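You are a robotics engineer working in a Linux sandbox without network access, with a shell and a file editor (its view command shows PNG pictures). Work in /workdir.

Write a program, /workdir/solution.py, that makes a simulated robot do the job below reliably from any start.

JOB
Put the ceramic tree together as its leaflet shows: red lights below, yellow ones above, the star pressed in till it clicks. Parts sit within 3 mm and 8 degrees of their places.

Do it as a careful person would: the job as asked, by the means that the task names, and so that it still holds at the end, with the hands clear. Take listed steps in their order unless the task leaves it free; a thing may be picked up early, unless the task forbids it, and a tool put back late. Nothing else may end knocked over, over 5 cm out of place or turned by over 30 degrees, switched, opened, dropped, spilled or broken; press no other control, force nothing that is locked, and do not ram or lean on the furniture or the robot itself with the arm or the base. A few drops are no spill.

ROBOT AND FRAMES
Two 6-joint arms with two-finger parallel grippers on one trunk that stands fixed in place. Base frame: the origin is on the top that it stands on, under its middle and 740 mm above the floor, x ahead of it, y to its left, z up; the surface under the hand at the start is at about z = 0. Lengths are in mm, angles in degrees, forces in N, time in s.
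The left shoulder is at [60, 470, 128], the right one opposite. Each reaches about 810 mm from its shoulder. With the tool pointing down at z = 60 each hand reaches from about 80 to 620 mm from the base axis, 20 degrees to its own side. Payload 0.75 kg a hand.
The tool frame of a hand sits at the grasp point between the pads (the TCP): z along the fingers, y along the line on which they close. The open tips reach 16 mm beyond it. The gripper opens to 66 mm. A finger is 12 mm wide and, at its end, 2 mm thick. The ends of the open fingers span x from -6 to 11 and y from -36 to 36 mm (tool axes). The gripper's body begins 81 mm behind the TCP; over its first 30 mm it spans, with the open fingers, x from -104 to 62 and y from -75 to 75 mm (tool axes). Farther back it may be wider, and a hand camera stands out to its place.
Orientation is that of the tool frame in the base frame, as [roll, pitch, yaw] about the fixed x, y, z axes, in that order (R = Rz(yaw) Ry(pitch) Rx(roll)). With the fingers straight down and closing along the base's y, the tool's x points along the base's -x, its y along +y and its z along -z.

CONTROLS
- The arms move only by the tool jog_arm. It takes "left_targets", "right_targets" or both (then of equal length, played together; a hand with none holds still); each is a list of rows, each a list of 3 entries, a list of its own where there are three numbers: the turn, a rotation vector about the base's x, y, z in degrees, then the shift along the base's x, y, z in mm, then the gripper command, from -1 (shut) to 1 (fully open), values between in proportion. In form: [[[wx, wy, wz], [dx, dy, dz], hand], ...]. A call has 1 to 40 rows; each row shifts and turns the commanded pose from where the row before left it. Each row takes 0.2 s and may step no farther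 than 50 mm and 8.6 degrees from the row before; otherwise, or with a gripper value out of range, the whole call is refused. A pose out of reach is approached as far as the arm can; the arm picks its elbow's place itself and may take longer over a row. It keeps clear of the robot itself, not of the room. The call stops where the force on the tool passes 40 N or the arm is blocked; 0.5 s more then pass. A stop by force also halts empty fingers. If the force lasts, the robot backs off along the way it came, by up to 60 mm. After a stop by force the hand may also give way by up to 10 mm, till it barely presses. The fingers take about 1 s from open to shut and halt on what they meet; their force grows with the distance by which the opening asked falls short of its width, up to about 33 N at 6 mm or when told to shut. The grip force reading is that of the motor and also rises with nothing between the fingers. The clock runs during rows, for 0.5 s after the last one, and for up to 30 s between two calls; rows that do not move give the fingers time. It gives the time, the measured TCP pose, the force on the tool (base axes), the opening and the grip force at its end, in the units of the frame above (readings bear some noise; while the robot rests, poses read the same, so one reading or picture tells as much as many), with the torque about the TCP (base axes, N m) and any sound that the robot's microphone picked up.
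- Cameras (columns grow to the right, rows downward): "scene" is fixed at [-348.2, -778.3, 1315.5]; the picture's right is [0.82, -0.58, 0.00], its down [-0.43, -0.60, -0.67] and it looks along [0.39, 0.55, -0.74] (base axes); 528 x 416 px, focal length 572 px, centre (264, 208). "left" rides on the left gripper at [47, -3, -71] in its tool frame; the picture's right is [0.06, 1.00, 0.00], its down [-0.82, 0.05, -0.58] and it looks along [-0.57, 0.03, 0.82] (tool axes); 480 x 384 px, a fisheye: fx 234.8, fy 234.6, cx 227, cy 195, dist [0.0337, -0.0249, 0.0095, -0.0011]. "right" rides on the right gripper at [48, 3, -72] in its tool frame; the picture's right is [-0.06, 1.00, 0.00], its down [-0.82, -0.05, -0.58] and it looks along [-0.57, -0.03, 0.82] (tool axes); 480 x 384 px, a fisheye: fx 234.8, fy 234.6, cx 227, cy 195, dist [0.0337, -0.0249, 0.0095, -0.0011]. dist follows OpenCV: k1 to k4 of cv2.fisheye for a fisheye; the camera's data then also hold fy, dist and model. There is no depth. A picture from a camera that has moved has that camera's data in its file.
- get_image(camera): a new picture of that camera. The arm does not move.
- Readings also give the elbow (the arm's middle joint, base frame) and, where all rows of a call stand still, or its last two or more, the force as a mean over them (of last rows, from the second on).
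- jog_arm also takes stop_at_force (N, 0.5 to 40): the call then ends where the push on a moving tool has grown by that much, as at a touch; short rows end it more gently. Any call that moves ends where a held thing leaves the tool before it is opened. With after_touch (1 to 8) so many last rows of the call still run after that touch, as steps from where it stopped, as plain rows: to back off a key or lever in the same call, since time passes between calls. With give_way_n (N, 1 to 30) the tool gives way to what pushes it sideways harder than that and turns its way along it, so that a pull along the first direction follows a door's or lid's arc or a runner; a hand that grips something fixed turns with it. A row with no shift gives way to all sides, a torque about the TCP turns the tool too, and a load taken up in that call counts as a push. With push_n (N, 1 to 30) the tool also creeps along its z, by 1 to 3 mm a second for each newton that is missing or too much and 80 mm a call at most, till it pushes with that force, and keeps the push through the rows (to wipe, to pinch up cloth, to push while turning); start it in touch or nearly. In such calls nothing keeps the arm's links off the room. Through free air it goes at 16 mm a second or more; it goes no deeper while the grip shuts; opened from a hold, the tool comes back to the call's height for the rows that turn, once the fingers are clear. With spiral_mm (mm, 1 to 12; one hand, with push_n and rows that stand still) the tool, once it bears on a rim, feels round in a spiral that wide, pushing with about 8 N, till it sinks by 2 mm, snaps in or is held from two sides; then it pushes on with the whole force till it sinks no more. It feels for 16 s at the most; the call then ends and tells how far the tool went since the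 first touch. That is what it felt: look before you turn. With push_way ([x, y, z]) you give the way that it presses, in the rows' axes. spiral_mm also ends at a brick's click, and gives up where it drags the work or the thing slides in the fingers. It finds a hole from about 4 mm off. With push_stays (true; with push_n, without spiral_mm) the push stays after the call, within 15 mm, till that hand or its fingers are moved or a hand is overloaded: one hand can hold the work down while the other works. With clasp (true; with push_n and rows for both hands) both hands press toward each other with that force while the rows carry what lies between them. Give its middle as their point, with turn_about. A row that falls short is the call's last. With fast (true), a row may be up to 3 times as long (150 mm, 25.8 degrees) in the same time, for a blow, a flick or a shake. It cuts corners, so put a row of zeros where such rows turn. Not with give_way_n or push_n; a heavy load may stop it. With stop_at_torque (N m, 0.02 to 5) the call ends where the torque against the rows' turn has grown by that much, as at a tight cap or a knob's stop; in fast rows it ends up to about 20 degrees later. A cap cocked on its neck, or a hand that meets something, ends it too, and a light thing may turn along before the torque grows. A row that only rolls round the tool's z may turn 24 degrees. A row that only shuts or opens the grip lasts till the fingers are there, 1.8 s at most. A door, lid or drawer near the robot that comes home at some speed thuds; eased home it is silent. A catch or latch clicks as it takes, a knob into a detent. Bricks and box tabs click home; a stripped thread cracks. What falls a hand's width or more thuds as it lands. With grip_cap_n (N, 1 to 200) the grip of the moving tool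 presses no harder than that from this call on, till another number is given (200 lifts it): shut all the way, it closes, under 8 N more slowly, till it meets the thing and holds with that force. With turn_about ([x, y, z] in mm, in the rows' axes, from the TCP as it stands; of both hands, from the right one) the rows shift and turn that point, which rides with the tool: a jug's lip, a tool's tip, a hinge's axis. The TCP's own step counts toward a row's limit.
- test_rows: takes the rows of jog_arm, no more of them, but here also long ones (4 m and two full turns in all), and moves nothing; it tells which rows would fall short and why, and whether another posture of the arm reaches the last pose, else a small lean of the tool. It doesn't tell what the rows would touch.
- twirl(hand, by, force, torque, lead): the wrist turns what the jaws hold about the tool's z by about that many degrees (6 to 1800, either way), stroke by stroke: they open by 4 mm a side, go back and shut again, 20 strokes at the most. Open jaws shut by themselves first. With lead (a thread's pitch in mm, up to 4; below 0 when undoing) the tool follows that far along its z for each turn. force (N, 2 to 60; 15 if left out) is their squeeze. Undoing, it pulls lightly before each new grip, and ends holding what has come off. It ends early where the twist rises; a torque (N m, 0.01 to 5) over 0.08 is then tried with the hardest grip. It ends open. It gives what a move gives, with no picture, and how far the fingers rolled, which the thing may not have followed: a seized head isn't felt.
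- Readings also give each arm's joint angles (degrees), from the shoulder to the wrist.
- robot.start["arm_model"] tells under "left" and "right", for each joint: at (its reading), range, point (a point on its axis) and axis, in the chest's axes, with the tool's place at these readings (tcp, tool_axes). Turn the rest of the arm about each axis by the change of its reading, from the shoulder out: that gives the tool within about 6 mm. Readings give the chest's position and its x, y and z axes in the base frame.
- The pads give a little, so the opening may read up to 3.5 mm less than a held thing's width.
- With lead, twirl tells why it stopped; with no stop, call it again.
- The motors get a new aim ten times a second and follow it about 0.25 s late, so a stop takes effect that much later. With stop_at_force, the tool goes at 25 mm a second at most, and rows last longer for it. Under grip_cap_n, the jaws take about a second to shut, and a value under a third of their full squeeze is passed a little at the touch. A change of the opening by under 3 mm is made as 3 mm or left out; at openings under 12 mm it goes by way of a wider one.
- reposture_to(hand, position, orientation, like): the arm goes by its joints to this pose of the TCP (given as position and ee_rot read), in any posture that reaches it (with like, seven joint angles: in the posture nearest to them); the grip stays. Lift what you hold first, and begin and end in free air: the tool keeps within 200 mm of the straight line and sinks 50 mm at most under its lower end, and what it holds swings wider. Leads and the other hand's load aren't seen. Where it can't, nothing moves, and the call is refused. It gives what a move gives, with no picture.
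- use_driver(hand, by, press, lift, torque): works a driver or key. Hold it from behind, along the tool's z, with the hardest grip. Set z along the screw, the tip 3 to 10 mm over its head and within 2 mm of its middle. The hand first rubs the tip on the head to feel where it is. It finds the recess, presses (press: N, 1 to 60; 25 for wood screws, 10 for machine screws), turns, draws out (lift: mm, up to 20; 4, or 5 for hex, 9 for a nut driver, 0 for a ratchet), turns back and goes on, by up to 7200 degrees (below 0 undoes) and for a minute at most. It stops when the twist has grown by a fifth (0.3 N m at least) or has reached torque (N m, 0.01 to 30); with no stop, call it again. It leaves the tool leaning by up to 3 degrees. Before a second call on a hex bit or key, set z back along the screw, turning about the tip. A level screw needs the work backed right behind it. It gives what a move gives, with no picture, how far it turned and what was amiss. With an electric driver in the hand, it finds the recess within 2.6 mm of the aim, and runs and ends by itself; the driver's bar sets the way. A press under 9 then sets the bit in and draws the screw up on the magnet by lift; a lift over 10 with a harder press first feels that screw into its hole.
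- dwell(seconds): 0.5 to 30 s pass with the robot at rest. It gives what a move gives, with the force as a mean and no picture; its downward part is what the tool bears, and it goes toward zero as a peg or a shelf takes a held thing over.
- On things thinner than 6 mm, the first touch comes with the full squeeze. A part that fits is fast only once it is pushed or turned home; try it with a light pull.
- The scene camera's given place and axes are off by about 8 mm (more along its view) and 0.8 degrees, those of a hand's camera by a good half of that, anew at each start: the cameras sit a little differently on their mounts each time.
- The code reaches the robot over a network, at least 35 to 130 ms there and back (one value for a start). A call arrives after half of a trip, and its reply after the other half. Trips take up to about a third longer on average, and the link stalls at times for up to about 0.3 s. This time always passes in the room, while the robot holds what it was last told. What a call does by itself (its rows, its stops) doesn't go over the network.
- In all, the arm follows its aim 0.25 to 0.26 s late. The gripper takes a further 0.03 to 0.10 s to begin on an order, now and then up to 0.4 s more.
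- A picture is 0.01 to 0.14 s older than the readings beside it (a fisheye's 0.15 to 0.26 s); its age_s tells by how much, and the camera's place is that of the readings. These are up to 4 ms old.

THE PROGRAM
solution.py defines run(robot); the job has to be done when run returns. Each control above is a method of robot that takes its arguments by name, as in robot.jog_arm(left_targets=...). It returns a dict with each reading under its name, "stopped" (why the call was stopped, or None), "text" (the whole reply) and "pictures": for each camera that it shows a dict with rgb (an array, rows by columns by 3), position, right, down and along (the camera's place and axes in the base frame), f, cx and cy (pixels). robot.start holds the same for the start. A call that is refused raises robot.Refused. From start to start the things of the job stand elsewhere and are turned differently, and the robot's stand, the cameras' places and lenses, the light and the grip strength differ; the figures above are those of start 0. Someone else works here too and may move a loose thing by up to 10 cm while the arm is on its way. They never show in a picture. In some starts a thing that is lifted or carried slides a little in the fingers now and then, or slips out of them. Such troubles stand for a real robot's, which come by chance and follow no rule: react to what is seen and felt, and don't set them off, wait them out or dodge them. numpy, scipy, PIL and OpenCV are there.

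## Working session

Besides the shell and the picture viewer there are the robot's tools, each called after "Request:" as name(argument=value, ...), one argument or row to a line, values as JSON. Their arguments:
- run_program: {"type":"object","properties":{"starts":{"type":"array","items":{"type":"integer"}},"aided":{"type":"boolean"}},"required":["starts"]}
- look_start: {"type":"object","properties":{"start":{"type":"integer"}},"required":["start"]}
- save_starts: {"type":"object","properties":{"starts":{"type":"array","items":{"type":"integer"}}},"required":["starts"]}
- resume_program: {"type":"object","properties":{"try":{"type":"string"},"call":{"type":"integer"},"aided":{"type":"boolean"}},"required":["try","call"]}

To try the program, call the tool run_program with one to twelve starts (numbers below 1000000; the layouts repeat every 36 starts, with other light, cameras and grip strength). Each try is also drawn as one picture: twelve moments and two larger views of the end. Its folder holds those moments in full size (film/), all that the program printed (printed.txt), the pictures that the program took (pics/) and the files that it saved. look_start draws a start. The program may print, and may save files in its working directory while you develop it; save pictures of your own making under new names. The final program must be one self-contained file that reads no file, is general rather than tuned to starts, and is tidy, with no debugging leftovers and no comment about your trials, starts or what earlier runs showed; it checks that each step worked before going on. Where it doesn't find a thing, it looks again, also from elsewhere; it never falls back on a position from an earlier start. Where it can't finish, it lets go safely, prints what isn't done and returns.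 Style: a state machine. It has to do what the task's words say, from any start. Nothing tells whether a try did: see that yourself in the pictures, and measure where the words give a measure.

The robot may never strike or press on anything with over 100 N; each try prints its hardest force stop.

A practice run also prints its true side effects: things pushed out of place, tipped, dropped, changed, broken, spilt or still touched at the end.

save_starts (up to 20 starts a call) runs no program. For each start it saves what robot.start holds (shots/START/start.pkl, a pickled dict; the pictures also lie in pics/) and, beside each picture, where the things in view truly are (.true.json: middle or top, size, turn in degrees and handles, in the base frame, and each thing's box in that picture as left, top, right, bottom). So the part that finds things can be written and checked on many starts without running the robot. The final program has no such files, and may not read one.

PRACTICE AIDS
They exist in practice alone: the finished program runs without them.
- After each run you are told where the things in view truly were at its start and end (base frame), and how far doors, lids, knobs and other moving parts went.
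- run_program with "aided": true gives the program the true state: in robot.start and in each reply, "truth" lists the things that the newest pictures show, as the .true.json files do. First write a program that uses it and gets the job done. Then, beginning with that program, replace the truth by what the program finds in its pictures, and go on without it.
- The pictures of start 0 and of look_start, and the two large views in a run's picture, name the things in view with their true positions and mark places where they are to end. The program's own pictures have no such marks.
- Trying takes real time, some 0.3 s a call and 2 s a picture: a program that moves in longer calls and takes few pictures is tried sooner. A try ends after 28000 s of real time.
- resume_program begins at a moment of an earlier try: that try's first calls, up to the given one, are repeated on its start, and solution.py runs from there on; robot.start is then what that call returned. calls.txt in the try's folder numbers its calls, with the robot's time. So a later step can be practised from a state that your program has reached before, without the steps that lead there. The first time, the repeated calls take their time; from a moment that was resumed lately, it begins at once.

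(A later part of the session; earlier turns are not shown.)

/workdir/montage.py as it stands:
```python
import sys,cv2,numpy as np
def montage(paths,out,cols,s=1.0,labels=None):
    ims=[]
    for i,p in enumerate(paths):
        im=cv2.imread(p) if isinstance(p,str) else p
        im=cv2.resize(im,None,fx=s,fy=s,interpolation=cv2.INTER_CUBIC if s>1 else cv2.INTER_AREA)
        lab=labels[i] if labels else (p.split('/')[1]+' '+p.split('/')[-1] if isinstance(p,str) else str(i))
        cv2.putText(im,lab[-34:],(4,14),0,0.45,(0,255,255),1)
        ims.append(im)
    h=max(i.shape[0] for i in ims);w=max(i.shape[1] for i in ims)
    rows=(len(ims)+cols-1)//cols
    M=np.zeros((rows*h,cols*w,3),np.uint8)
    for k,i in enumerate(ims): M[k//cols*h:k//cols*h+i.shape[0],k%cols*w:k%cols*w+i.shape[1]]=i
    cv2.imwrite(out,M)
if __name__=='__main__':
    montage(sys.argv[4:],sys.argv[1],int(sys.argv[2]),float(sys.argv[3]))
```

```bash
cd /workdir; python3 - <<'E'
import cv2,numpy as np,json
from montage import montage
for s in range(36):
    o=[]
    for c in ('left','right','scene'):
        im=cv2.imread(f'shots/{s}/pics/000_{c}.png'); g=cv2.cvtColor(im,cv2.COLOR_BGR2GRAY).astype(np.float32)
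        j=json.load(open(f'shots/{s}/pics/000_{c}.json'))
        gm=np.hypot(cv2.Sobel(g,-1,1,0),cv2.Sobel(g,-1,0,1))/8
        o.append(f"{c[0]} sh{np.percentile(gm,99.7):4.0f} med{np.median(im[60:200,100:380].reshape(-1,3),0)[::-1].astype(int)} f{j['f']} c{j['cx']},{j['cy']} {im.shape[:2]}")
    print(s,' | '.join(o))
montage([f'shots/{s}/pics/000_left.png' for s in range(1,36,3)],'tmp/a.png',4,1)
E
```

```text
0 l sh  55 med[196 159 111] f234.8 c227.0,195.0 (384, 480) | r sh  82 med[208 167 119] f234.8 c227.0,195.0 (384, 480) | s sh  80 med[141 122  91] f571.5 c264.0,208.0 (416, 528)
1 l sh  65 med[160 131  94] f234.8 c227.0,195.0 (384, 480) | r sh  69 med[167 138 101] f234.8 c227.0,195.0 (384, 480) | s sh  63 med[154 125  92] f417.7 c264.0,208.0 (416, 528)
2 l sh  49 med[135 113  83] f234.8 c227.0,195.0 (384, 480) | r sh  59 med[157 132  98] f234.8 c227.0,195.0 (384, 480) | s sh  67 med[171 147 111] f461.9 c264.0,208.0 (416, 528)
3 l sh  69 med[164 131  92] f234.8 c227.0,195.0 (384, 480) | r sh  77 med[192 159 115] f234.8 c227.0,195.0 (384, 480) | s sh  66 med[145 121  86] f548.3 c264.0,208.0 (416, 528)
4 l sh  68 med[183 150 108] f234.8 c227.0,195.0 (384, 480) | r sh  70 med[196 164 122] f234.8 c227.0,195.0 (384, 480) | s sh  69 med[157 131  94] f494.8 c264.0,208.0 (416, 528)
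5 l sh  65 med[177 143 101] f234.8 c227.0,195.0 (384, 480) | r sh  63 med[164 135  96] f234.8 c227.0,195.0 (384, 480) | s sh  71 med[137 110  80] f571.5 c264.0,208.0 (416, 528)
6 l sh  64 med[168 143 108] f234.8 c227.0,195.0 (384, 480) | r sh  52 med[167 138  97] f234.8 c227.0,195.0 (384, 480) | s sh  81 med[163 134  98] f446.1 c264.0,208.0 (416, 528)
7 l sh  72 med[186 143  99] f234.8 c227.0,195.0 (384, 480) | r sh  75 med[178 149 112] f234.8 c227.0,195.0 (384, 480) | s sh  67 med[159 128  93] f492.0 c264.0,208.0 (416, 528)
8 l sh  54 med[178 151 112] f234.8 c227.0,195.0 (384, 480) | r sh  58 med[148 117  82] f234.8 c227.0,195.0 (384, 480) | s sh  92 med[167 140 104] f571.5 c264.0,208.0 (416, 528)
9 l sh  54 med[179 145 100] f234.8 c227.0,195.0 (384, 480) | r sh  65 med[179 140  97] f234.8 c227.0,195.0 (384, 480) | s sh  65 med[142 118  87] f377.2 c264.0,208.0 (416, 528)
10 l sh  56 med[132 107  76] f234.8 c227.0,195.0 (384, 480) | r sh  48 med[147 123  89] f234.8 c227.0,195.0 (384, 480) | s sh  80 med[130 105  75] f571.5 c264.0,208.0 (416, 528)
11 l sh  50 med[140 117  86] f234.8 c227.0,195.0 (384, 480) | r sh  71 med[171 137  99] f234.8 c227.0,195.0 (384, 480) | s sh  66 med[160 135 101] f471.2 c264.0,208.0 (416, 528)
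12 l sh  73 med[173 140 100] f234.8 c227.0,195.0 (384, 480) | r sh  56 med[144 104  69] f234.8 c227.0,195.0 (384, 480) | s sh  60 med[146 115  79] f476.4 c264.0,208.0 (416, 528)
13 l sh  71 med[182 153 113] f234.8 c227.0,195.0 (384, 480) | r sh  65 med[179 147 108] f234.8 c227.0,195.0 (384, 480) | s sh  95 med[163 138 107] f507.1 c264.0,208.0 (416, 528)
14 l sh  67 med[164 134  99] f234.8 c227.0,195.0 (384, 480) | r sh  76 med[163 132  99] f234.8 c227.0,195.0 (384, 480) | s sh  87 med[162 129  92] f398.7 c264.0,208.0 (416, 528)
15 l sh  52 med[161 132  94] f234.8 c227.0,195.0 (384, 480) | r sh  73 med[153 112  76] f234.8 c227.0,195.0 (384, 480) | s sh  57 med[151 123  91] f520.9 c264.0,208.0 (416, 528)
16 l sh  62 med[147 119  86] f234.8 c227.0,195.0 (384, 480) | r sh  79 med[150 117  82] f234.8 c227.0,195.0 (384, 480) | s sh  77 med[139 117  88] f411.5 c264.0,208.0 (416, 528)
17 l sh  63 med[155 125  87] f234.8 c227.0,195.0 (384, 480) | r sh  68 med[145 111  78] f234.8 c227.0,195.0 (384, 480) | s sh  57 med[159 128  90] f407.0 c264.0,208.0 (416, 528)
18 l sh  45 med[168 132  88] f234.8 c227.0,195.0 (384, 480) | r sh  56 med[188 148 103] f234.8 c227.0,195.0 (384, 480) | s sh  78 med[153 129  90] f395.5 c264.0,208.0 (416, 528)
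19 l sh  64 med[145 122  92] f234.8 c227.0,195.0 (384, 480) | r sh  84 med[188 159 120] f234.8 c227.0,195.0 (384, 480) | s sh  82 med[134 106  78] f420.9 c264.0,208.0 (416, 528)
20 l sh  66 med[181 149 107] f234.8 c227.0,195.0 (384, 480) | r sh  76 med[165 131  90] f234.8 c227.0,195.0 (384, 480) | s sh  75 med[159 135  98] f469.6 c264.0,208.0 (416, 528)
21 l sh  74 med[165 134  96] f234.8 c227.0,195.0 (384, 480) | r sh  75 med[201 164 118] f234.8 c227.0,195.0 (384, 480) | s sh  61 med[149 120  85] f441.7 c264.0,208.0 (416, 528)
22 l sh  65 med[161 130  92] f234.8 c227.0,195.0 (384, 480) | r sh  80 med[204 172 125] f234.8 c227.0,195.0 (384, 480) | s sh  67 med[147 119  86] f571.5 c264.0,208.0 (416, 528)
23 l sh  76 med[175 145 104] f234.8 c227.0,195.0 (384, 480) | r sh  42 med[147 123  92] f234.8 c227.0,195.0 (384, 480) | s sh  67 med[160 127  94] f371.2 c264.0,208.0 (416, 528)
24 l sh  65 med[180 146 105] f234.8 c227.0,195.0 (384, 480) | r sh  90 med[212 168 122] f234.8 c227.0,195.0 (384, 480) | s sh  66 med[152 123  93] f368.9 c264.0,208.0 (416, 528)
25 l sh  80 med[159 138 103] f234.8 c227.0,195.0 (384, 480) | r sh  87 med[171 145 108] f234.8 c227.0,195.0 (384, 480) | s sh  71 med[140 110  78] f547.8 c264.0,208.0 (416, 528)
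26 l sh  61 med[180 146 103] f234.8 c227.0,195.0 (384, 480) | r sh  75 med[178 143 101] f234.8 c227.0,195.0 (384, 480) | s sh  66 med[141 118  88] f571.5 c264.0,208.0 (416, 528)
27 l sh  68 med[196 153 106] f234.8 c227.0,195.0 (384, 480) | r sh  84 med[192 156 114] f234.8 c227.0,195.0 (384, 480) | s sh  56 med[127 106  77] f471.6 c264.0,208.0 (416, 528)
28 l sh  65 med[174 143 102] f234.8 c227.0,195.0 (384, 480) | r sh  57 med[168 138  98] f234.8 c227.0,195.0 (384, 480) | s sh  86 med[134 111  79] f510.4 c264.0,208.0 (416, 528)
29 l sh  69 med[156 131  97] f234.8 c227.0,195.0 (384, 480) | r sh  67 med[190 148 108] f234.8 c227.0,195.0 (384, 480) | s sh  67 med[134 105  82] f565.8 c264.0,208.0 (416, 528)
30 l sh  67 med[166 148 113] f234.8 c227.0,195.0 (384, 480) | r sh  67 med[167 136 101] f234.8 c227.0,195.0 (384, 480) | s sh  68 med[145 111  82] f474.6 c264.0,208.0 (416, 528)
31 l sh  50 med[191 161 123] f234.8 c227.0,195.0 (384, 480) | r sh  58 med[164 130  95] f234.8 c227.0,195.0 (384, 480) | s sh  60 med[126 106  80] f451.1 c264.0,208.0 (416, 528)
32 l sh  68 med[146 118  83] f234.8 c227.0,195.0 (384, 480) | r sh  65 med[175 152 109] f234.8 c227.0,195.0 (384, 480) | s sh  78 med[150 120  85] f562.7 c264.0,208.0 (416, 528)
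33 l sh  63 med[161 130  92] f234.8 c227.0,195.0 (384, 480) | r sh  72 med[164 134  96] f234.8 c227.0,195.0 (384, 480) | s sh  92 med[155 127  92] f373.8 c264.0,208.0 (416, 528)
34 l sh  64 med[179 146 103] f234.8 c227.0,195.0 (384, 480) | r sh  80 med[174 141  99] f234.8 c227.0,195.0 (384, 480) | s sh  72 med[159 127  92] f571.5 c264.0,208.0 (416, 528)
35 l sh  57 med[173 139  98] f234.8 c227.0,195.0 (384, 480) | r sh  59 med[181 147 107] f234.8 c227.0,195.0 (384, 480) | s sh  81 med[134 113  83] f571.5 c264.0,208.0 (416, 528)
```

View /workdir/tmp/a.png

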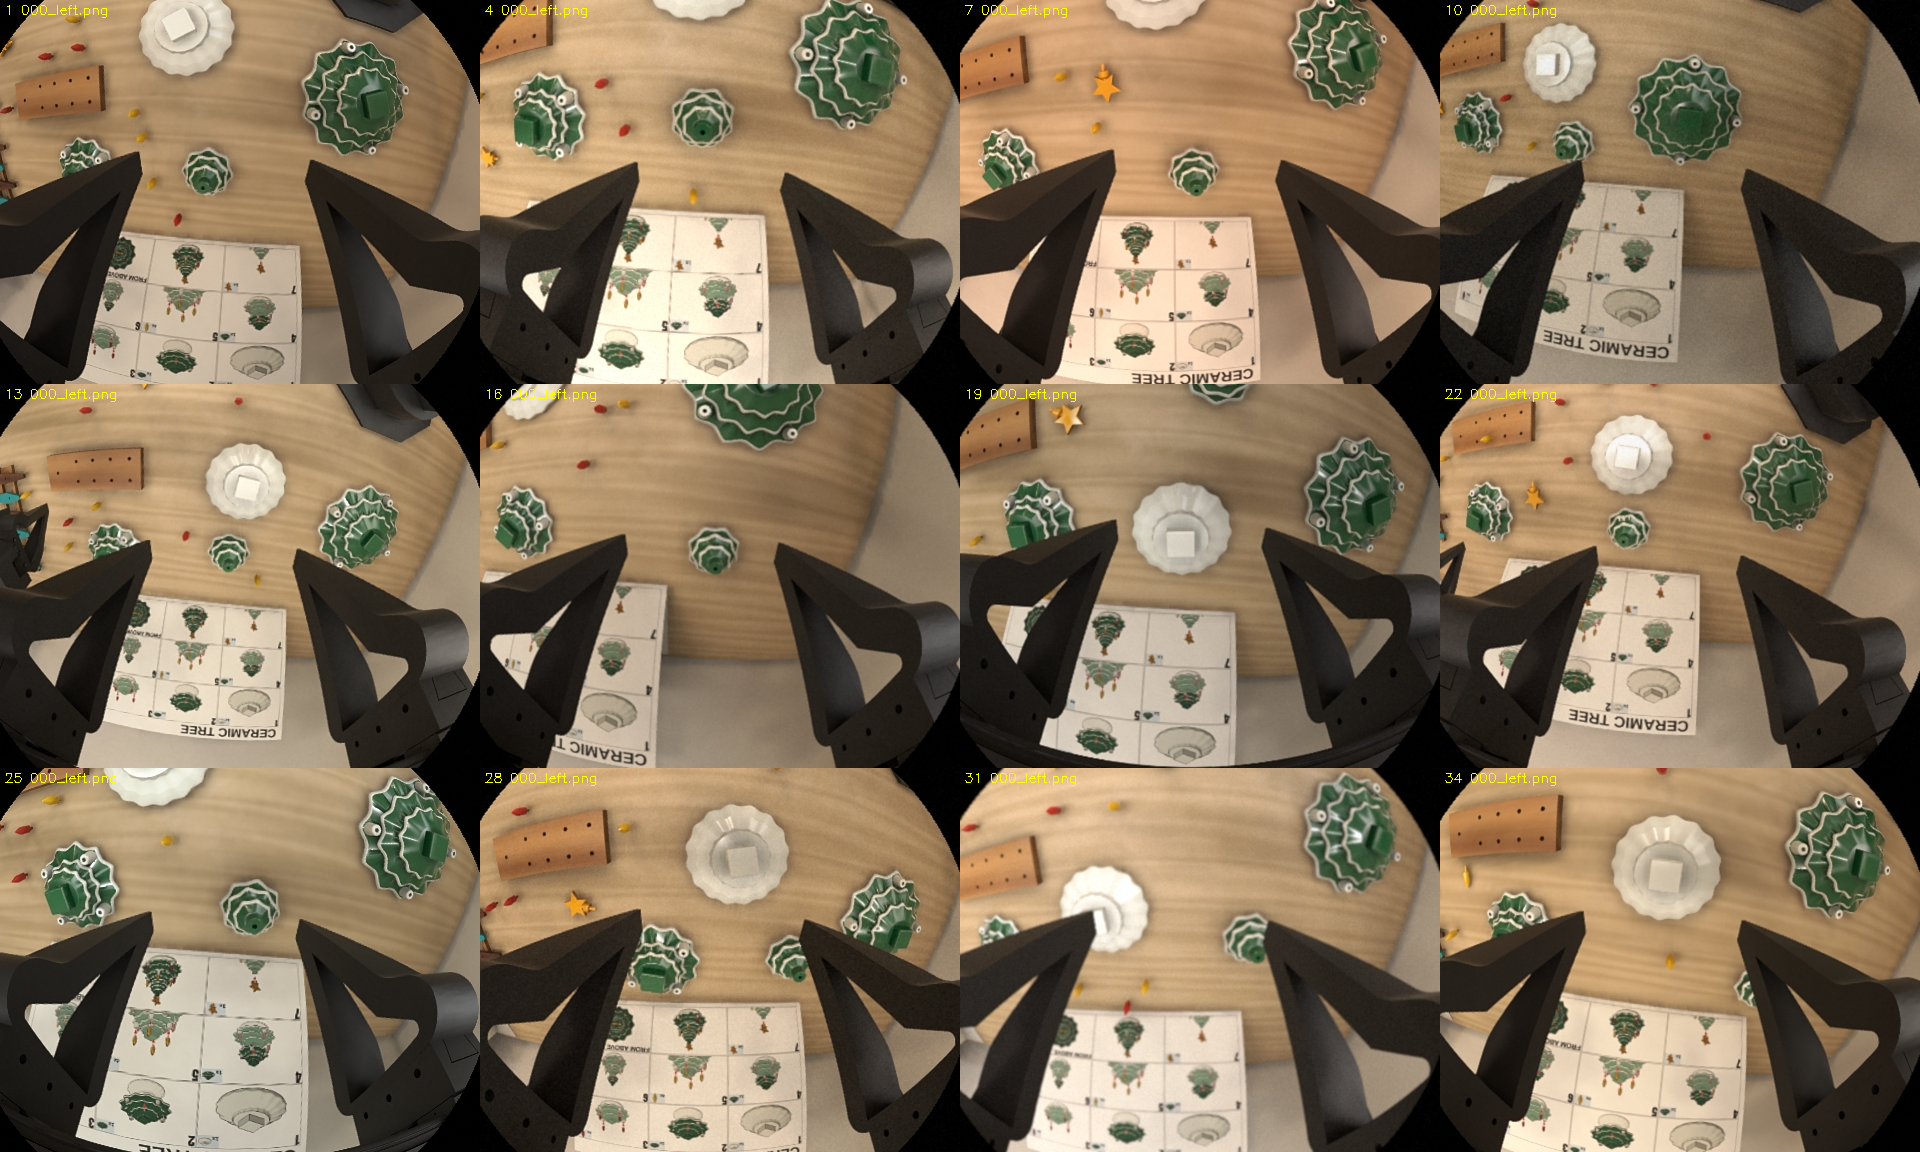

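```bash
cd /workdir; cat > lib0.py <<'E'
import numpy as np, pickle, time
from scipy.spatial.transform import Rotation as Rot
DOWN=np.diag([-1.,1,-1])
def Rz(a): return Rot.from_euler('z',a,degrees=True).as_matrix()
def Ry(a): return Rot.from_euler('y',a,degrees=True).as_matrix()
def Rx(a): return Rot.from_euler('x',a,degrees=True).as_matrix()
class X:
    def __init__(s,robot):
        s.r=robot; s.last=robot.start; s.g={'left':1.,'right':1.}; s.log=[('start',{},robot.start)]
        s.cmd={h:s.pose(h) for h in s.g}
    def pose(s,h):
        return np.array(s.last[h+'_position']),Rot.from_euler('xyz',s.last[h+'_ee_rot'],degrees=True).as_matrix()
    def call(s,name,**k):
        r=getattr(s.r,name)(**k)
        if 'left_position' in r: s.last=r
        s.log.append((name,k,r))
        return r
    def rel(s,h,d=(0,0,0),w=(0,0,0),g=None,step=30,hold=0,**k):
        d=np.array(d,float);w=np.array(w,float)
        if g is not None: s.g[h]=g
        n=int(max(1,np.ceil(np.linalg.norm(d)/step),np.ceil(np.linalg.norm(w)/7)))
        rows=[[list(w/n),list(d/n),s.g[h]]]*n+[[[0,0,0],[0,0,0],s.g[h]]]*hold
        s.cmd[h]=(s.cmd[h][0]+d,Rot.from_rotvec(w,degrees=True).as_matrix()@s.cmd[h][1])
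        return s.call('jog_arm',**{h+'_targets':rows},**k)
    def go(s,h,p,R=None,hold=2,**k):
        p0,R0=s.cmd[h]
        w=np.zeros(3) if R is None else Rot.from_matrix(R@R0.T).as_rotvec(degrees=True)
        r=s.rel(h,np.array(p)-p0,w,hold=hold,**k)
        p1,R1=s.pose(h)
        if np.linalg.norm(p1-p)>15 or r['stopped']: print('go',h,np.round(p,1),'->',p1,r['stopped'],r['text'][:200])
        return r
    def pic(s,c):
        return s.call('get_image',camera=c)
    def save(s): pickle.dump(s.log,open('log.pkl','wb'))
    def find(s,n): return [t for t in s.r.start['truth'] if n in t['name']]
E
cat lib0.py > solution.py; cat >> solution.py <<'E'
def run(robot):
    x=X(robot); h='left'
    x.rel('right',(0,-250,0))
    for g in (1,.5,0,-.5,-.8,-1,1):
        x.rel(h,g=g,hold=6); x.pic(h)
    for n in ('large','medium','small','base'):
        c=np.array(x.find(n)[0]['centre'])
        x.go(h,[c[0],c[1],200],DOWN)
        for yaw,tilt,z,back in ((0,0,190,0),(0,0,115,0),(-70,0,115,0),(-70,25,110,-20),(-140,0,115,0),(-140,25,110,-20),(-70,0,190,0),(0,25,110,-20),(40,25,110,-20),(40,0,115,0),(0,0,200,0)):
            if n=='medium' and tilt and yaw<-100: continue
            R=Rz(yaw)@Ry(-tilt)@DOWN
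            x.go(h,np.r_[c[:2],z]+Rz(yaw)@[back,0,0],R); x.pic(h)
    x.save()
E
```

```text
(no output)
```

Request:
run_program(
  starts=[25],
  aided=true,
)

```text
start 25: the program ran to its end; ended at 131 s after 105 calls; force stops 0; side effects: none; picture: runs/006_start25/film.png
truly, at the start (base frame, mm): tree base middle [262.0, 217.0, 26.0], turned -100.0 degrees; large tree tier middle [308.0, 564.0, 33.0], turned 97.0 degrees; red peg light middle [190.0, 387.0, 19.0], turned -90.0 degrees; red peg light middle [335.0, 19.0, 19.0], turned -21.0 degrees; red peg light middle [318.0, -52.0, 19.0], turned 114.0 degrees; red peg light middle [407.0, -7.0, 19.0], turned 124.0 degrees; medium tree tier middle [433.0, 100.0, 31.0], turned 101.0 degrees; yellow peg light middle [303.0, 76.0, 19.0], turned -78.0 degrees; yellow peg light middle [101.0, -48.0, 19.0], turned 44.0 degrees; yellow peg light middle [370.0, 239.0, 19.0], turned 22.0 degrees; yellow peg light middle [261.0, -102.0, 19.0], turned 167.0 degrees; small tree tier middle [454.0, 347.0, 30.0], turned 174.0 degrees; star middle [128.0, -132.0, 6.0], turned 141.0 degrees; peg block middle [240.0, 25.0, 8.0], turned -90.0 degrees; tree leaflet middle [624.0, 230.0, 133.0], turned -90.0 degrees; long brown ray middle [329.0, -216.0, 14.0], turned 90.0 degrees
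truly, at the end (base frame, mm): tree base middle [262.0, 217.0, 26.0], turned -100.0 degrees; large tree tier middle [308.0, 564.0, 33.0], turned 97.0 degrees; red peg light middle [190.0, 387.0, 19.0], turned -90.0 degrees; red peg light middle [335.0, 19.0, 19.0], turned -21.0 degrees; red peg light middle [318.0, -52.0, 19.0], turned 114.0 degrees; red peg light middle [407.0, -7.0, 19.0], turned 124.0 degrees; medium tree tier middle [433.0, 100.0, 31.0], turned 101.0 degrees; yellow peg light middle [303.0, 76.0, 19.0], turned -78.0 degrees; yellow peg light middle [101.0, -48.0, 19.0], turned 44.0 degrees; yellow peg light middle [370.0, 239.0, 19.0], turned 22.0 degrees; yellow peg light middle [261.0, -102.0, 19.0], turned 167.0 degrees; small tree tier middle [454.0, 347.0, 30.0], turned 174.0 degrees; star middle [128.0, -132.0, 6.0], turned 141.0 degrees; short teal ray middle [376.0, -230.0, 14.0], turned 90.0 degrees; long brown ray middle [329.0, -216.0, 14.0], turned 90.0 degrees; ray rest middle [350.0, -225.0, 5.0], turned -90.0 degrees
```

```bash
cd /workdir; python3 - <<'E'
import glob,cv2
from montage import montage
ps=sorted(glob.glob('runs/006_start25/pics/*left.png'))
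print(len(ps))
montage([ps[i] for i in (1,3,5,6,9,11,20,22,30,32,41,43)],'tmp/a.png',4,1.04)
E
```

```text
51
```

View /workdir/tmp/a.png

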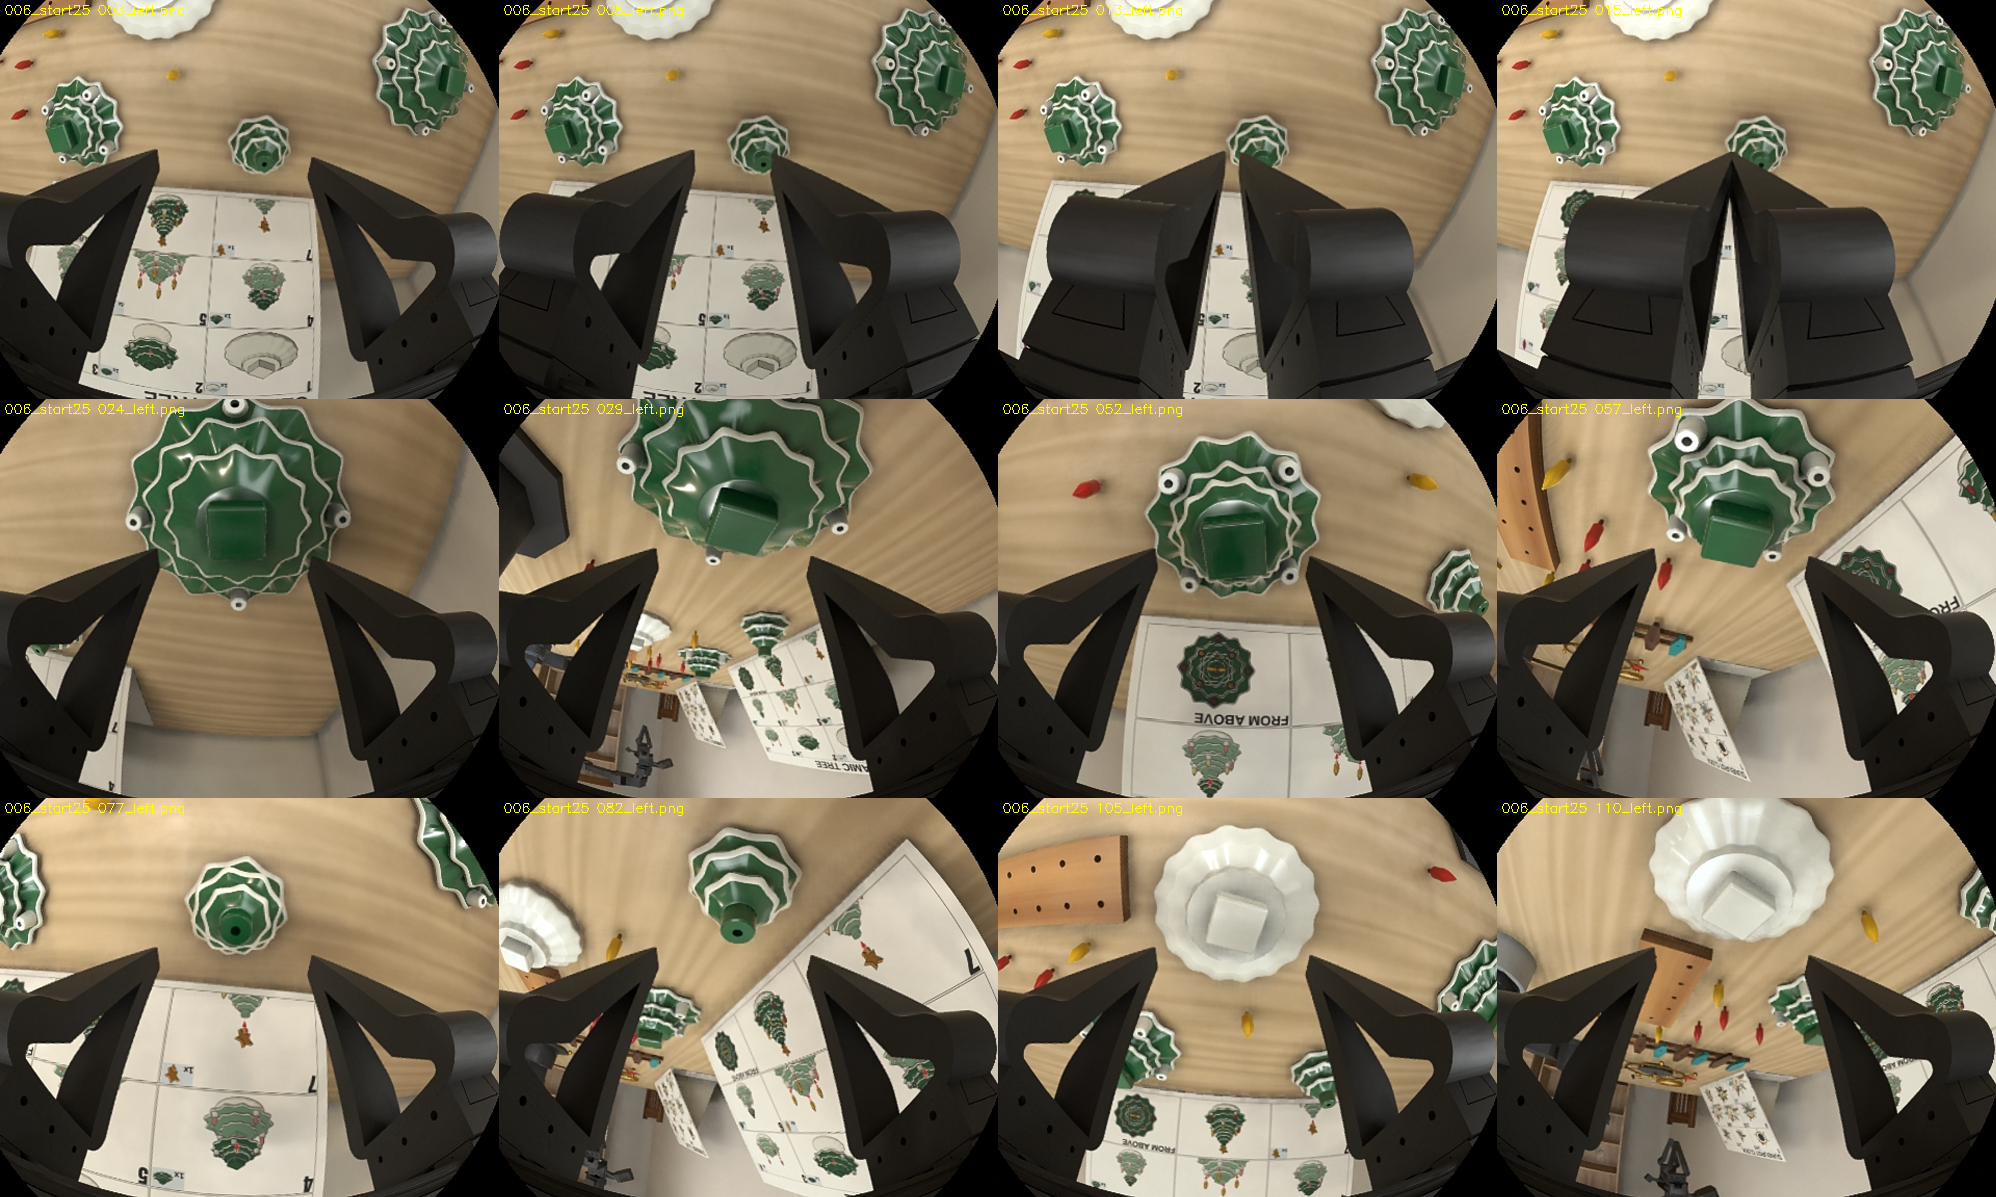

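```bash
cd /workdir; python3 - <<'E'
import glob,cv2
from montage import montage
P='runs/006_start25/pics/'
rd=lambda n:cv2.imread(P+n+'_left.png')
montage([rd('024')[0:220,115:345],rd('052')[0:220,115:345],rd('057')[0:220,115:345],rd('105')[0:220,115:345],rd('077')[45:160,170:285].repeat(2,0).repeat(2,1),rd('082')[25:140,175:290].repeat(2,0).repeat(2,1)],'tmp/a.png',3,2.9)
E
```

```text
(no output)
```

View /workdir/tmp/a.png

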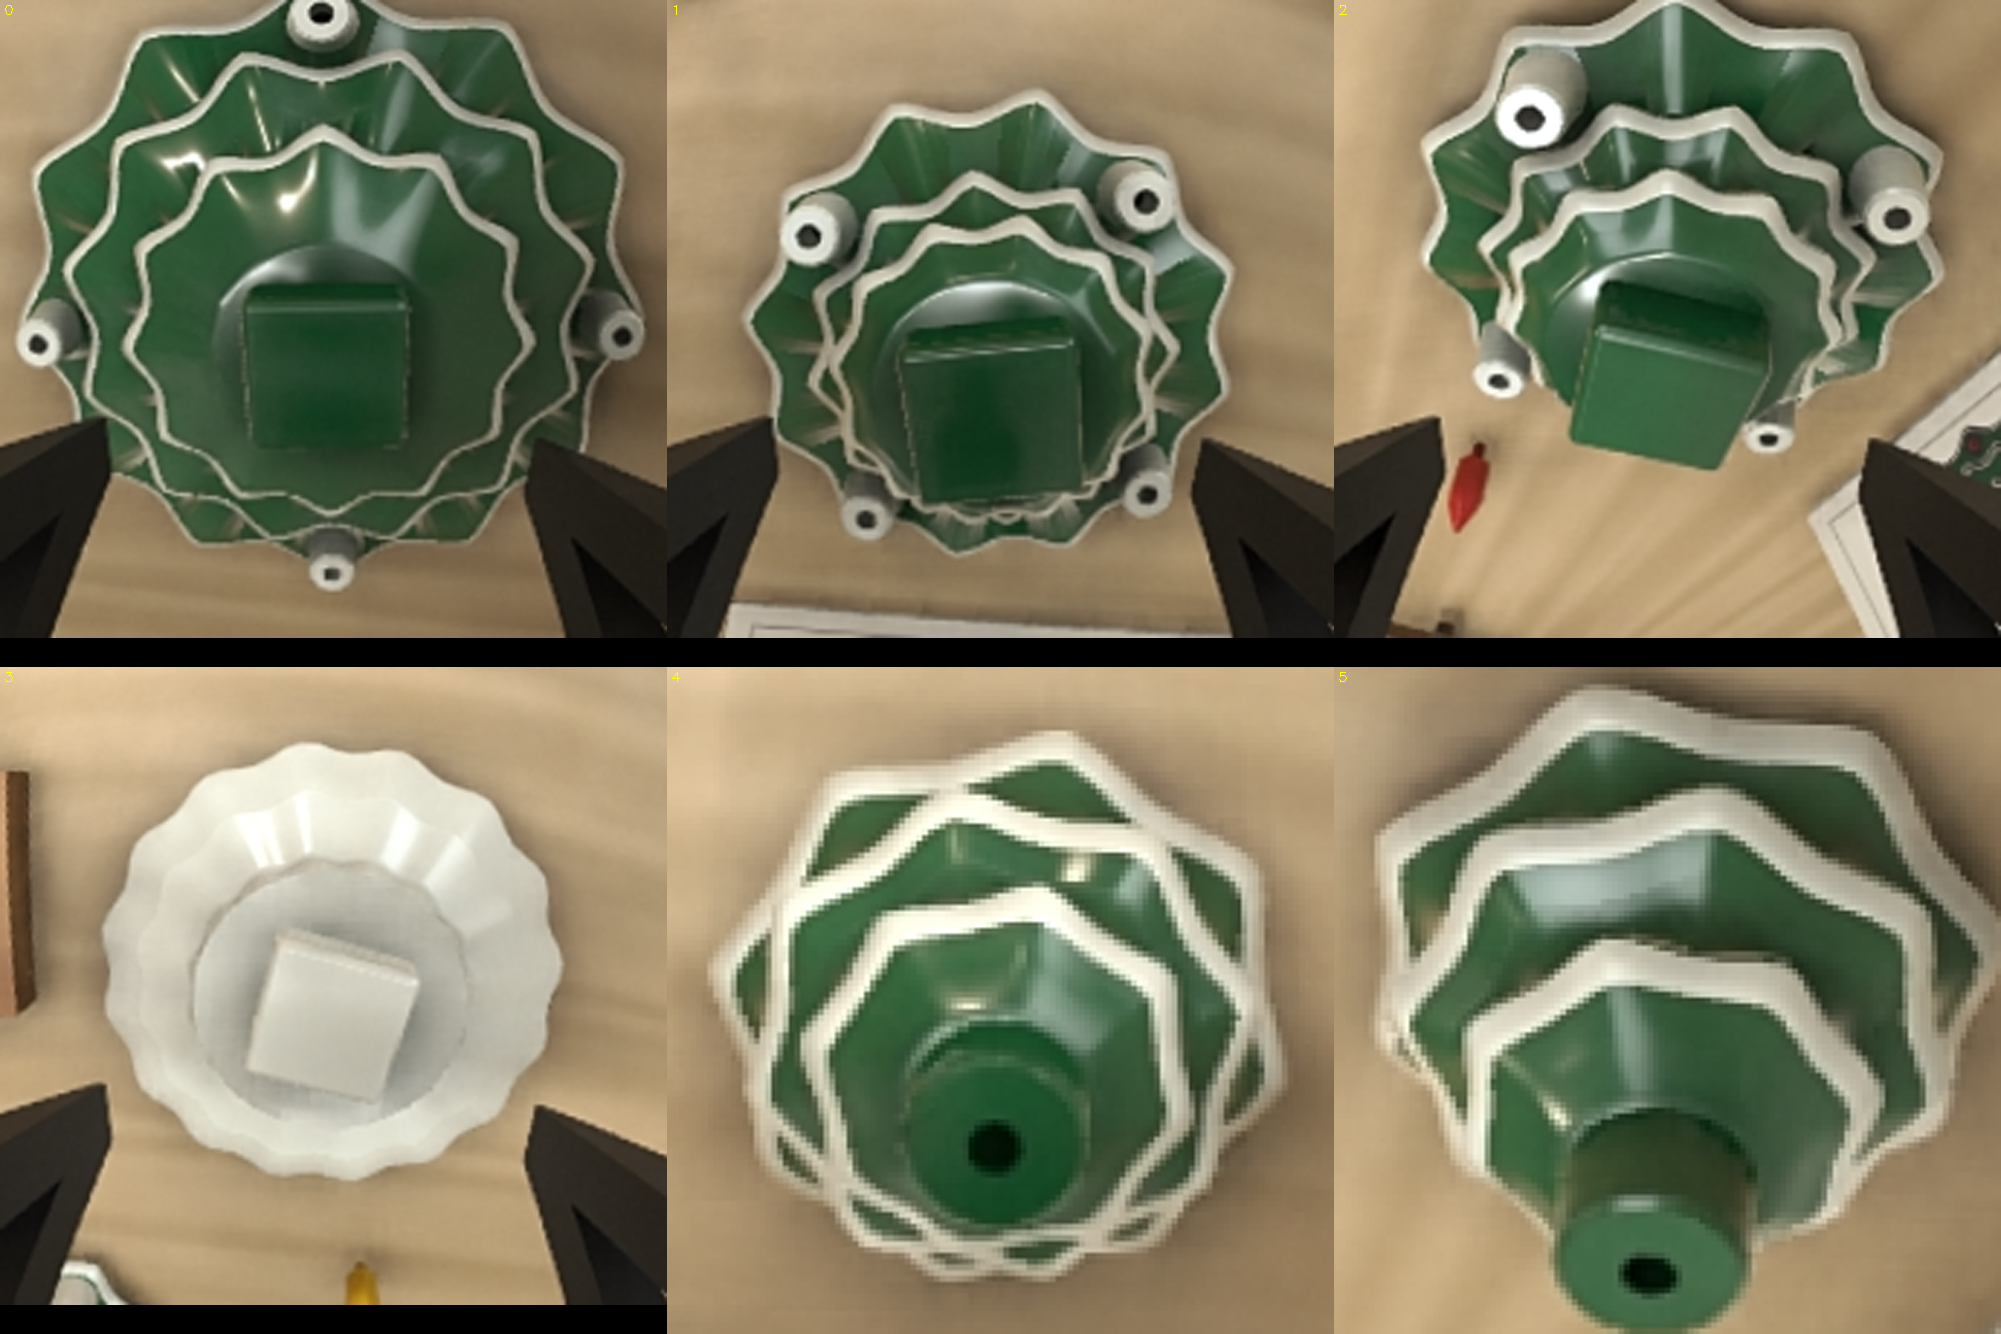

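```bash
cd /workdir; cat > vis0.py <<'E'
import numpy as np,cv2,pickle
from scipy.spatial.transform import Rotation as Rot
from kin import *
def T(R=np.eye(3),p=(0,0,0)):
    M=np.eye(4); M[:3,:3]=R; M[:3,3]=p; return M
def inv(M): return T(M[:3,:3].T,-M[:3,:3].T@M[:3,3])
def ap(M,P): return np.asarray(P)@M[:3,:3].T+M[:3,3]
def ex(v): return T(Rot.from_rotvec(v[3:]).as_matrix(),v[:3])
def lg(M): return np.r_[M[:3,3],Rot.from_matrix(M[:3,:3]).as_rotvec()]
def lgd(M): return np.r_[M[:3,3],Rot.from_matrix(M[:3,:3]).as_rotvec(degrees=True)]
def campose(p):
    R=np.c_[p['right'],p['down'],p['along']]; u,_,v=np.linalg.svd(R); return T(u@v,p['position'])
def proj(p,Pc):
    Pc=np.asarray(Pc,float)
    if 'dist' in p:
        r=np.hypot(Pc[...,0],Pc[...,1])+1e-9; th=np.arctan2(r,Pc[...,2]); t2=th*th; k=p['dist']
        s=th*(1+t2*(k[0]+t2*(k[1]+t2*(k[2]+t2*k[3]))))/r
        return np.stack([p['cx']+p['f']*s*Pc[...,0],p['cy']+p['fy']*s*Pc[...,1]],-1)
    return np.stack([p['cx']+p['f']*Pc[...,0]/Pc[...,2],p['cy']+p['f']*Pc[...,1]/Pc[...,2]],-1)
def ray(p,uv):
    uv=np.asarray(uv,float)
    x=(uv[...,0]-p['cx'])/p['f']; y=(uv[...,1]-p['cy'])/p.get('fy',p['f'])
    if 'dist' not in p:
        d=np.stack([x,y,np.ones_like(x)],-1); return d/np.linalg.norm(d,axis=-1,keepdims=True)
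    r=np.hypot(x,y)+1e-9; th=r.copy(); k=p['dist']
    for _ in range(8):
        t2=th*th; th=r/(1+t2*(k[0]+t2*(k[1]+t2*(k[2]+t2*k[3]))))
    return np.stack([np.sin(th)*x/r,np.sin(th)*y/r,np.cos(th)],-1)
def load(run,h='left'):
    L=pickle.load(open(run+'/log.pkl','rb')); out=[]; last=None
    for n,k,r in L:
        if 'left_position' in r: last=r
        if h in r.get('pictures',{}): out.append(dict(pic=r['pictures'][h],read=last,truth=r.get('truth')))
    return out
def canvas(p,s=3): return cv2.resize(np.ascontiguousarray(p['rgb'][...,::-1]),None,fx=s,fy=s,interpolation=cv2.INTER_CUBIC)
def dots(im,uv,s=3,col=(255,0,255),r=1):
    for u in np.asarray(uv).reshape(-1,2):
        if np.all(np.abs(u)<2000): cv2.circle(im,tuple(np.round(((u+.5)*s-.5)*8).astype(int).tolist()),int(r*8),col,-1,cv2.LINE_AA,3)
E
python3 - <<'E'
from vis0 import *
from montage import montage
np.set_printoptions(precision=2,suppress=True,linewidth=200)
for s in range(0,36,6):
    d=pickle.load(open(f'shots/{s}/start.pkl','rb'))
    for h in ('left','right'):
        p,R=rd(d,h); print(s,h,lgd(inv(T(R,p))@campose(d['pictures'][h])))
V=load('runs/006_start25')
for v in V[:20:3]:
    p,R=rd(v['read'],'left'); print(lgd(inv(T(R,p))@campose(v['pic'])))
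ims=[]
for i in (8,9,10,11,12,13,20,22):
    v=V[i]; im=canvas(v['pic'],1); C=inv(campose(v['pic']))
    for t in v['truth']:
        c=np.array(t['centre'])
        if 'tier' in t['name']:
            a=np.radians(np.arange(0,360,30)+t['yaw']); dots(im,proj(v['pic'],ap(C,np.c_[c[0]+t['size'][0]/2*np.cos(a),c[1]+t['size'][0]/2*np.sin(a),0*a+2])),1,r=2)
            dots(im,proj(v['pic'],ap(C,[c[0],c[1],t['size'][2]])),1,r=2)
        if 'light' in t['name']: dots(im,proj(v['pic'],ap(C,c)),1,(255,0,0),r=2)
    ims.append(im)
montage(ims,'tmp/a.png',4,1.04)
E
```

```text
0 left [ 47.19  -3.03 -71.78 -28.17 -26.52  83.67]
0 right [ 46.54   1.43 -72.04 -26.96 -28.56  90.25]
6 left [ 47.58  -2.69 -71.73 -28.06 -26.41  83.63]
6 right [ 48.94   3.27 -71.95 -26.87 -28.47  90.25]
12 left [ 47.15  -2.76 -71.64 -28.17 -26.48  83.45]
12 right [ 46.09   3.43 -71.77 -26.9  -28.62  90.07]
18 left [ 47.63  -2.77 -71.79 -28.01 -26.44  83.61]
18 right [ 47.87   4.07 -71.89 -26.85 -28.58  90.22]
24 left [ 47.58  -2.57 -71.65 -28.05 -26.42  83.72]
24 right [ 46.63   3.56 -71.86 -26.8  -28.52  90.27]
30 left [ 47.21  -2.87 -71.53 -28.05 -26.44  83.61]
30 right [ 46.81   3.89 -72.04 -26.85 -28.64  90.18]
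[ 47.3   -2.63 -71.97 -28.05 -26.26  83.55]
[ 47.2   -2.51 -72.08 -28.02 -26.35  83.59]
[ 47.23  -2.41 -72.   -28.05 -26.31  83.6 ]
[ 47.17  -2.36 -71.9  -28.03 -26.24  83.63]
[ 47.59  -2.78 -71.79 -27.99 -26.51  83.57]
[ 47.23  -2.96 -71.87 -28.1  -26.22  83.61]
[ 47.32  -2.5  -71.62 -28.1  -26.34  83.64]
```

View /workdir/tmp/a.png

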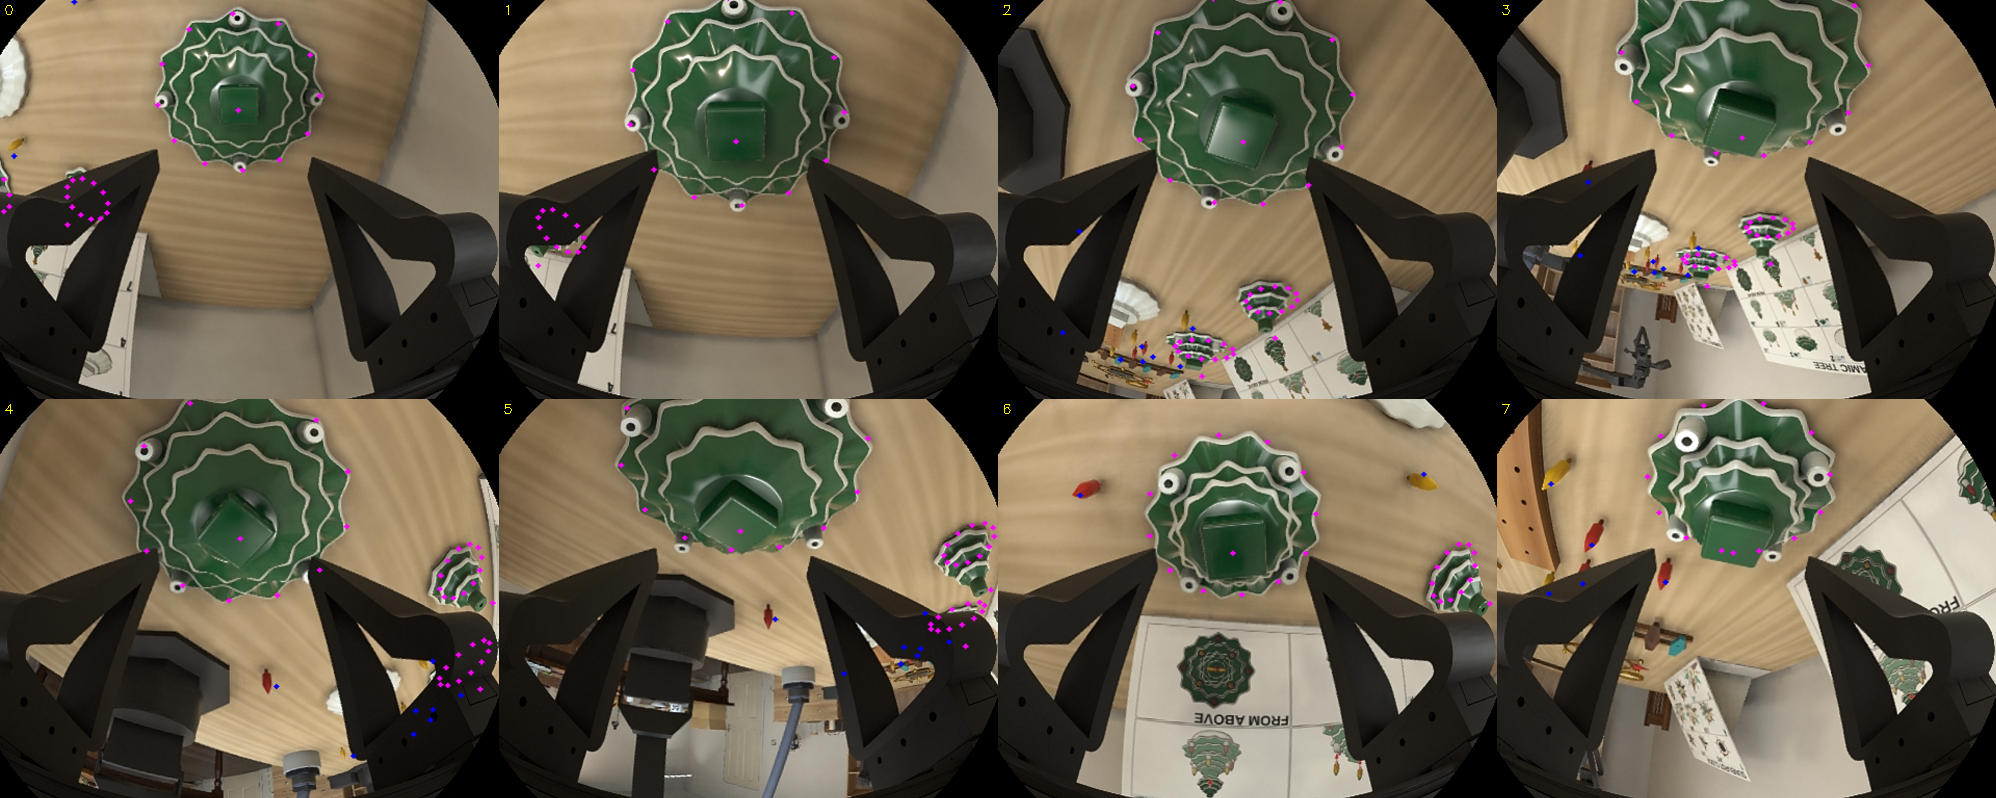

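```bash
cd /workdir; cat > geo1.py <<'E'
from vis0 import *
from montage import montage
from scipy.optimize import least_squares
np.set_printoptions(precision=2,suppress=True,linewidth=200)
def holes(p):
    g=p['rgb'].min(2).astype(np.float32); out=[]
    best=np.zeros_like(g)
    for r in (2.5,3.2,4,5,6.2):
        ring=np.min([cv2.warpAffine(cv2.GaussianBlur(g,(0,0),.7),np.float32([[1,0,r*1.3*np.cos(a)],[0,1,r*1.3*np.sin(a)]]),g.shape[::-1]) for a in np.arange(12)*np.pi/6],0)
        best=np.maximum(best,ring-cv2.GaussianBlur(g,(0,0),1))
    m=(best>35)&(best==cv2.dilate(best,np.ones((9,9))))
    for y,x in zip(*np.nonzero(m)):
        if min(x,y)<5 or x>474 or y>378: continue
        w=g[y-5:y+6,x-5:x+6]; th=g[y,x]+best[y,x]*.8
        n,lab=cv2.connectedComponents((w<th).astype(np.uint8),connectivity=4)
        ww=(lab==lab[5,5])*(th-w); yy,xx=np.mgrid[-5:6,-5:6]
        out.append([x+(ww*xx).sum()/ww.sum(),y+(ww*yy).sum()/ww.sum()])
    return np.array(out)
def sample(img,uv): 
    sh=uv.shape[:-1]; u=uv.reshape(-1,uv.shape[-2],2).astype(np.float32)
    return cv2.remap(img,u[...,0],u[...,1],cv2.INTER_LINEAR).reshape(sh+img.shape[2:])
if __name__=='__main__':
  V=load('runs/006_start25'); res={}
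  for name,idx,c,yaw,Rs,Zs,ph in (('large',range(8,19),(308,564),97,76,30,0),('medium',range(19,29),(433,100),101,48,30,45)):
    O=T(rz(np.radians(yaw)),(*c,0)); a=np.radians(ph+np.arange(4)*90); S=np.c_[Rs*np.cos(a),Rs*np.sin(a),[Zs]*4]
    Ms=[]
    for i in idx:
        p=V[i]['pic']; H=holes(p); M0=inv(campose(p))@O; u=proj(p,ap(M0,S))
        d=np.linalg.norm(u[:,None]-H[None],axis=2); ok=d.min(1)<16; j=d.argmin(1)
        if ok.sum()<4: print(i,'few',ok); continue
        f=lambda v:(proj(p,ap(M0@ex(v),S))-H[j])[ok].ravel()
        r=least_squares(f,np.zeros(6),x_scale=[1,1,1,.01,.01,.01]); print(name,i,lgd(ex(r.x)),np.abs(r.fun).max()); Ms.append((i,M0@ex(r.x)))
    res[name]=Ms
    n=12 if name=='large' else 10; ims=[]
    for f in (0,.25,.5):
        zz,rr=np.mgrid[70:-5:-.25,10:95:.25]; acc=[]
        for i,M in Ms:
            for k in range(n):
                a=(k+f)*2*np.pi/n; P=np.stack([rr*np.cos(a),rr*np.sin(a),zz],-1)
                acc.append(sample(V[i]['pic']['rgb'].min(2).astype(np.float32),proj(V[i]['pic'],ap(M,P))))
        im=np.percentile(acc,25,axis=0); im=cv2.cvtColor(np.clip(im*1.4,0,255).astype(np.uint8),cv2.COLOR_GRAY2BGR)
        im[0::40,::4]=(0,0,255); im[::4,0::40]=(0,0,255); ims.append(im)
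    montage(ims,f'tmp/{name}.png',3,1.9)
  pickle.dump(res,open('tmp/poses.pkl','wb'))
  cv2.imwrite('tmp/a.png',np.vstack([cv2.imread('tmp/large.png'),cv2.imread('tmp/medium.png')]))
E
python3 geo1.py
```

```text
large 8 [ 1.27  4.54 -0.96  0.81 -0.61 -2.36] 0.04197458328969006
large 9 [ 0.5   3.67 -3.62  0.97 -0.64 -2.56] 0.24810436638233568
large 10 [ 2.3   2.68 -3.57  0.31 -1.02 -2.53] 0.07842418972703058
11 few [False  True  True  True]
12 few [ True  True False  True]
large 13 [ 0.84  0.62 -3.05 -0.62  0.1  -2.34] 0.247079441246564
large 14 [ 3.86  2.86 -0.94  0.4  -1.45 -2.16] 0.13500104887606312
15 few [ True False  True  True]
large 16 [ 0.47  2.41 -4.1   1.32 -0.88 -2.23] 0.14578235291375563
17 few [False  True  True  True]
large 18 [ 1.12  4.86 -0.66  0.93 -0.73 -2.49] 0.16230377765401727
medium 19 [ 1.91  3.13 12.56  0.19 -0.1  -1.93] 0.1270889747314925
medium 20 [ 2.01  3.16  5.28  0.41 -0.75 -1.95] 0.1225246940621787
medium 21 [ 6.6  -0.3   5.37 -0.21 -1.04 -1.96] 0.16629404813680537
medium 22 [ 2.09 -1.23 -3.59 -5.71  0.54 -1.03] 3.7043095342455103
medium 23 [ 5.66 -5.59  6.31 -0.76 -0.76 -2.03] 0.043783935552653475
medium 24 [ 7.85 -0.62 13.41 -0.23 -0.77 -1.81] 0.041564970309053706
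medium 25 [ 3.43  4.42  3.76  0.34 -1.37 -1.8 ] 0.15087484088525116
26 few [ True  True  True False]
medium 27 [-0.93  1.89  5.32  0.56 -0.19 -1.99] 0.11197870005739219
medium 28 [ 2.57  3.17 14.1   0.37 -0.38 -1.78] 0.19924219261221765
```

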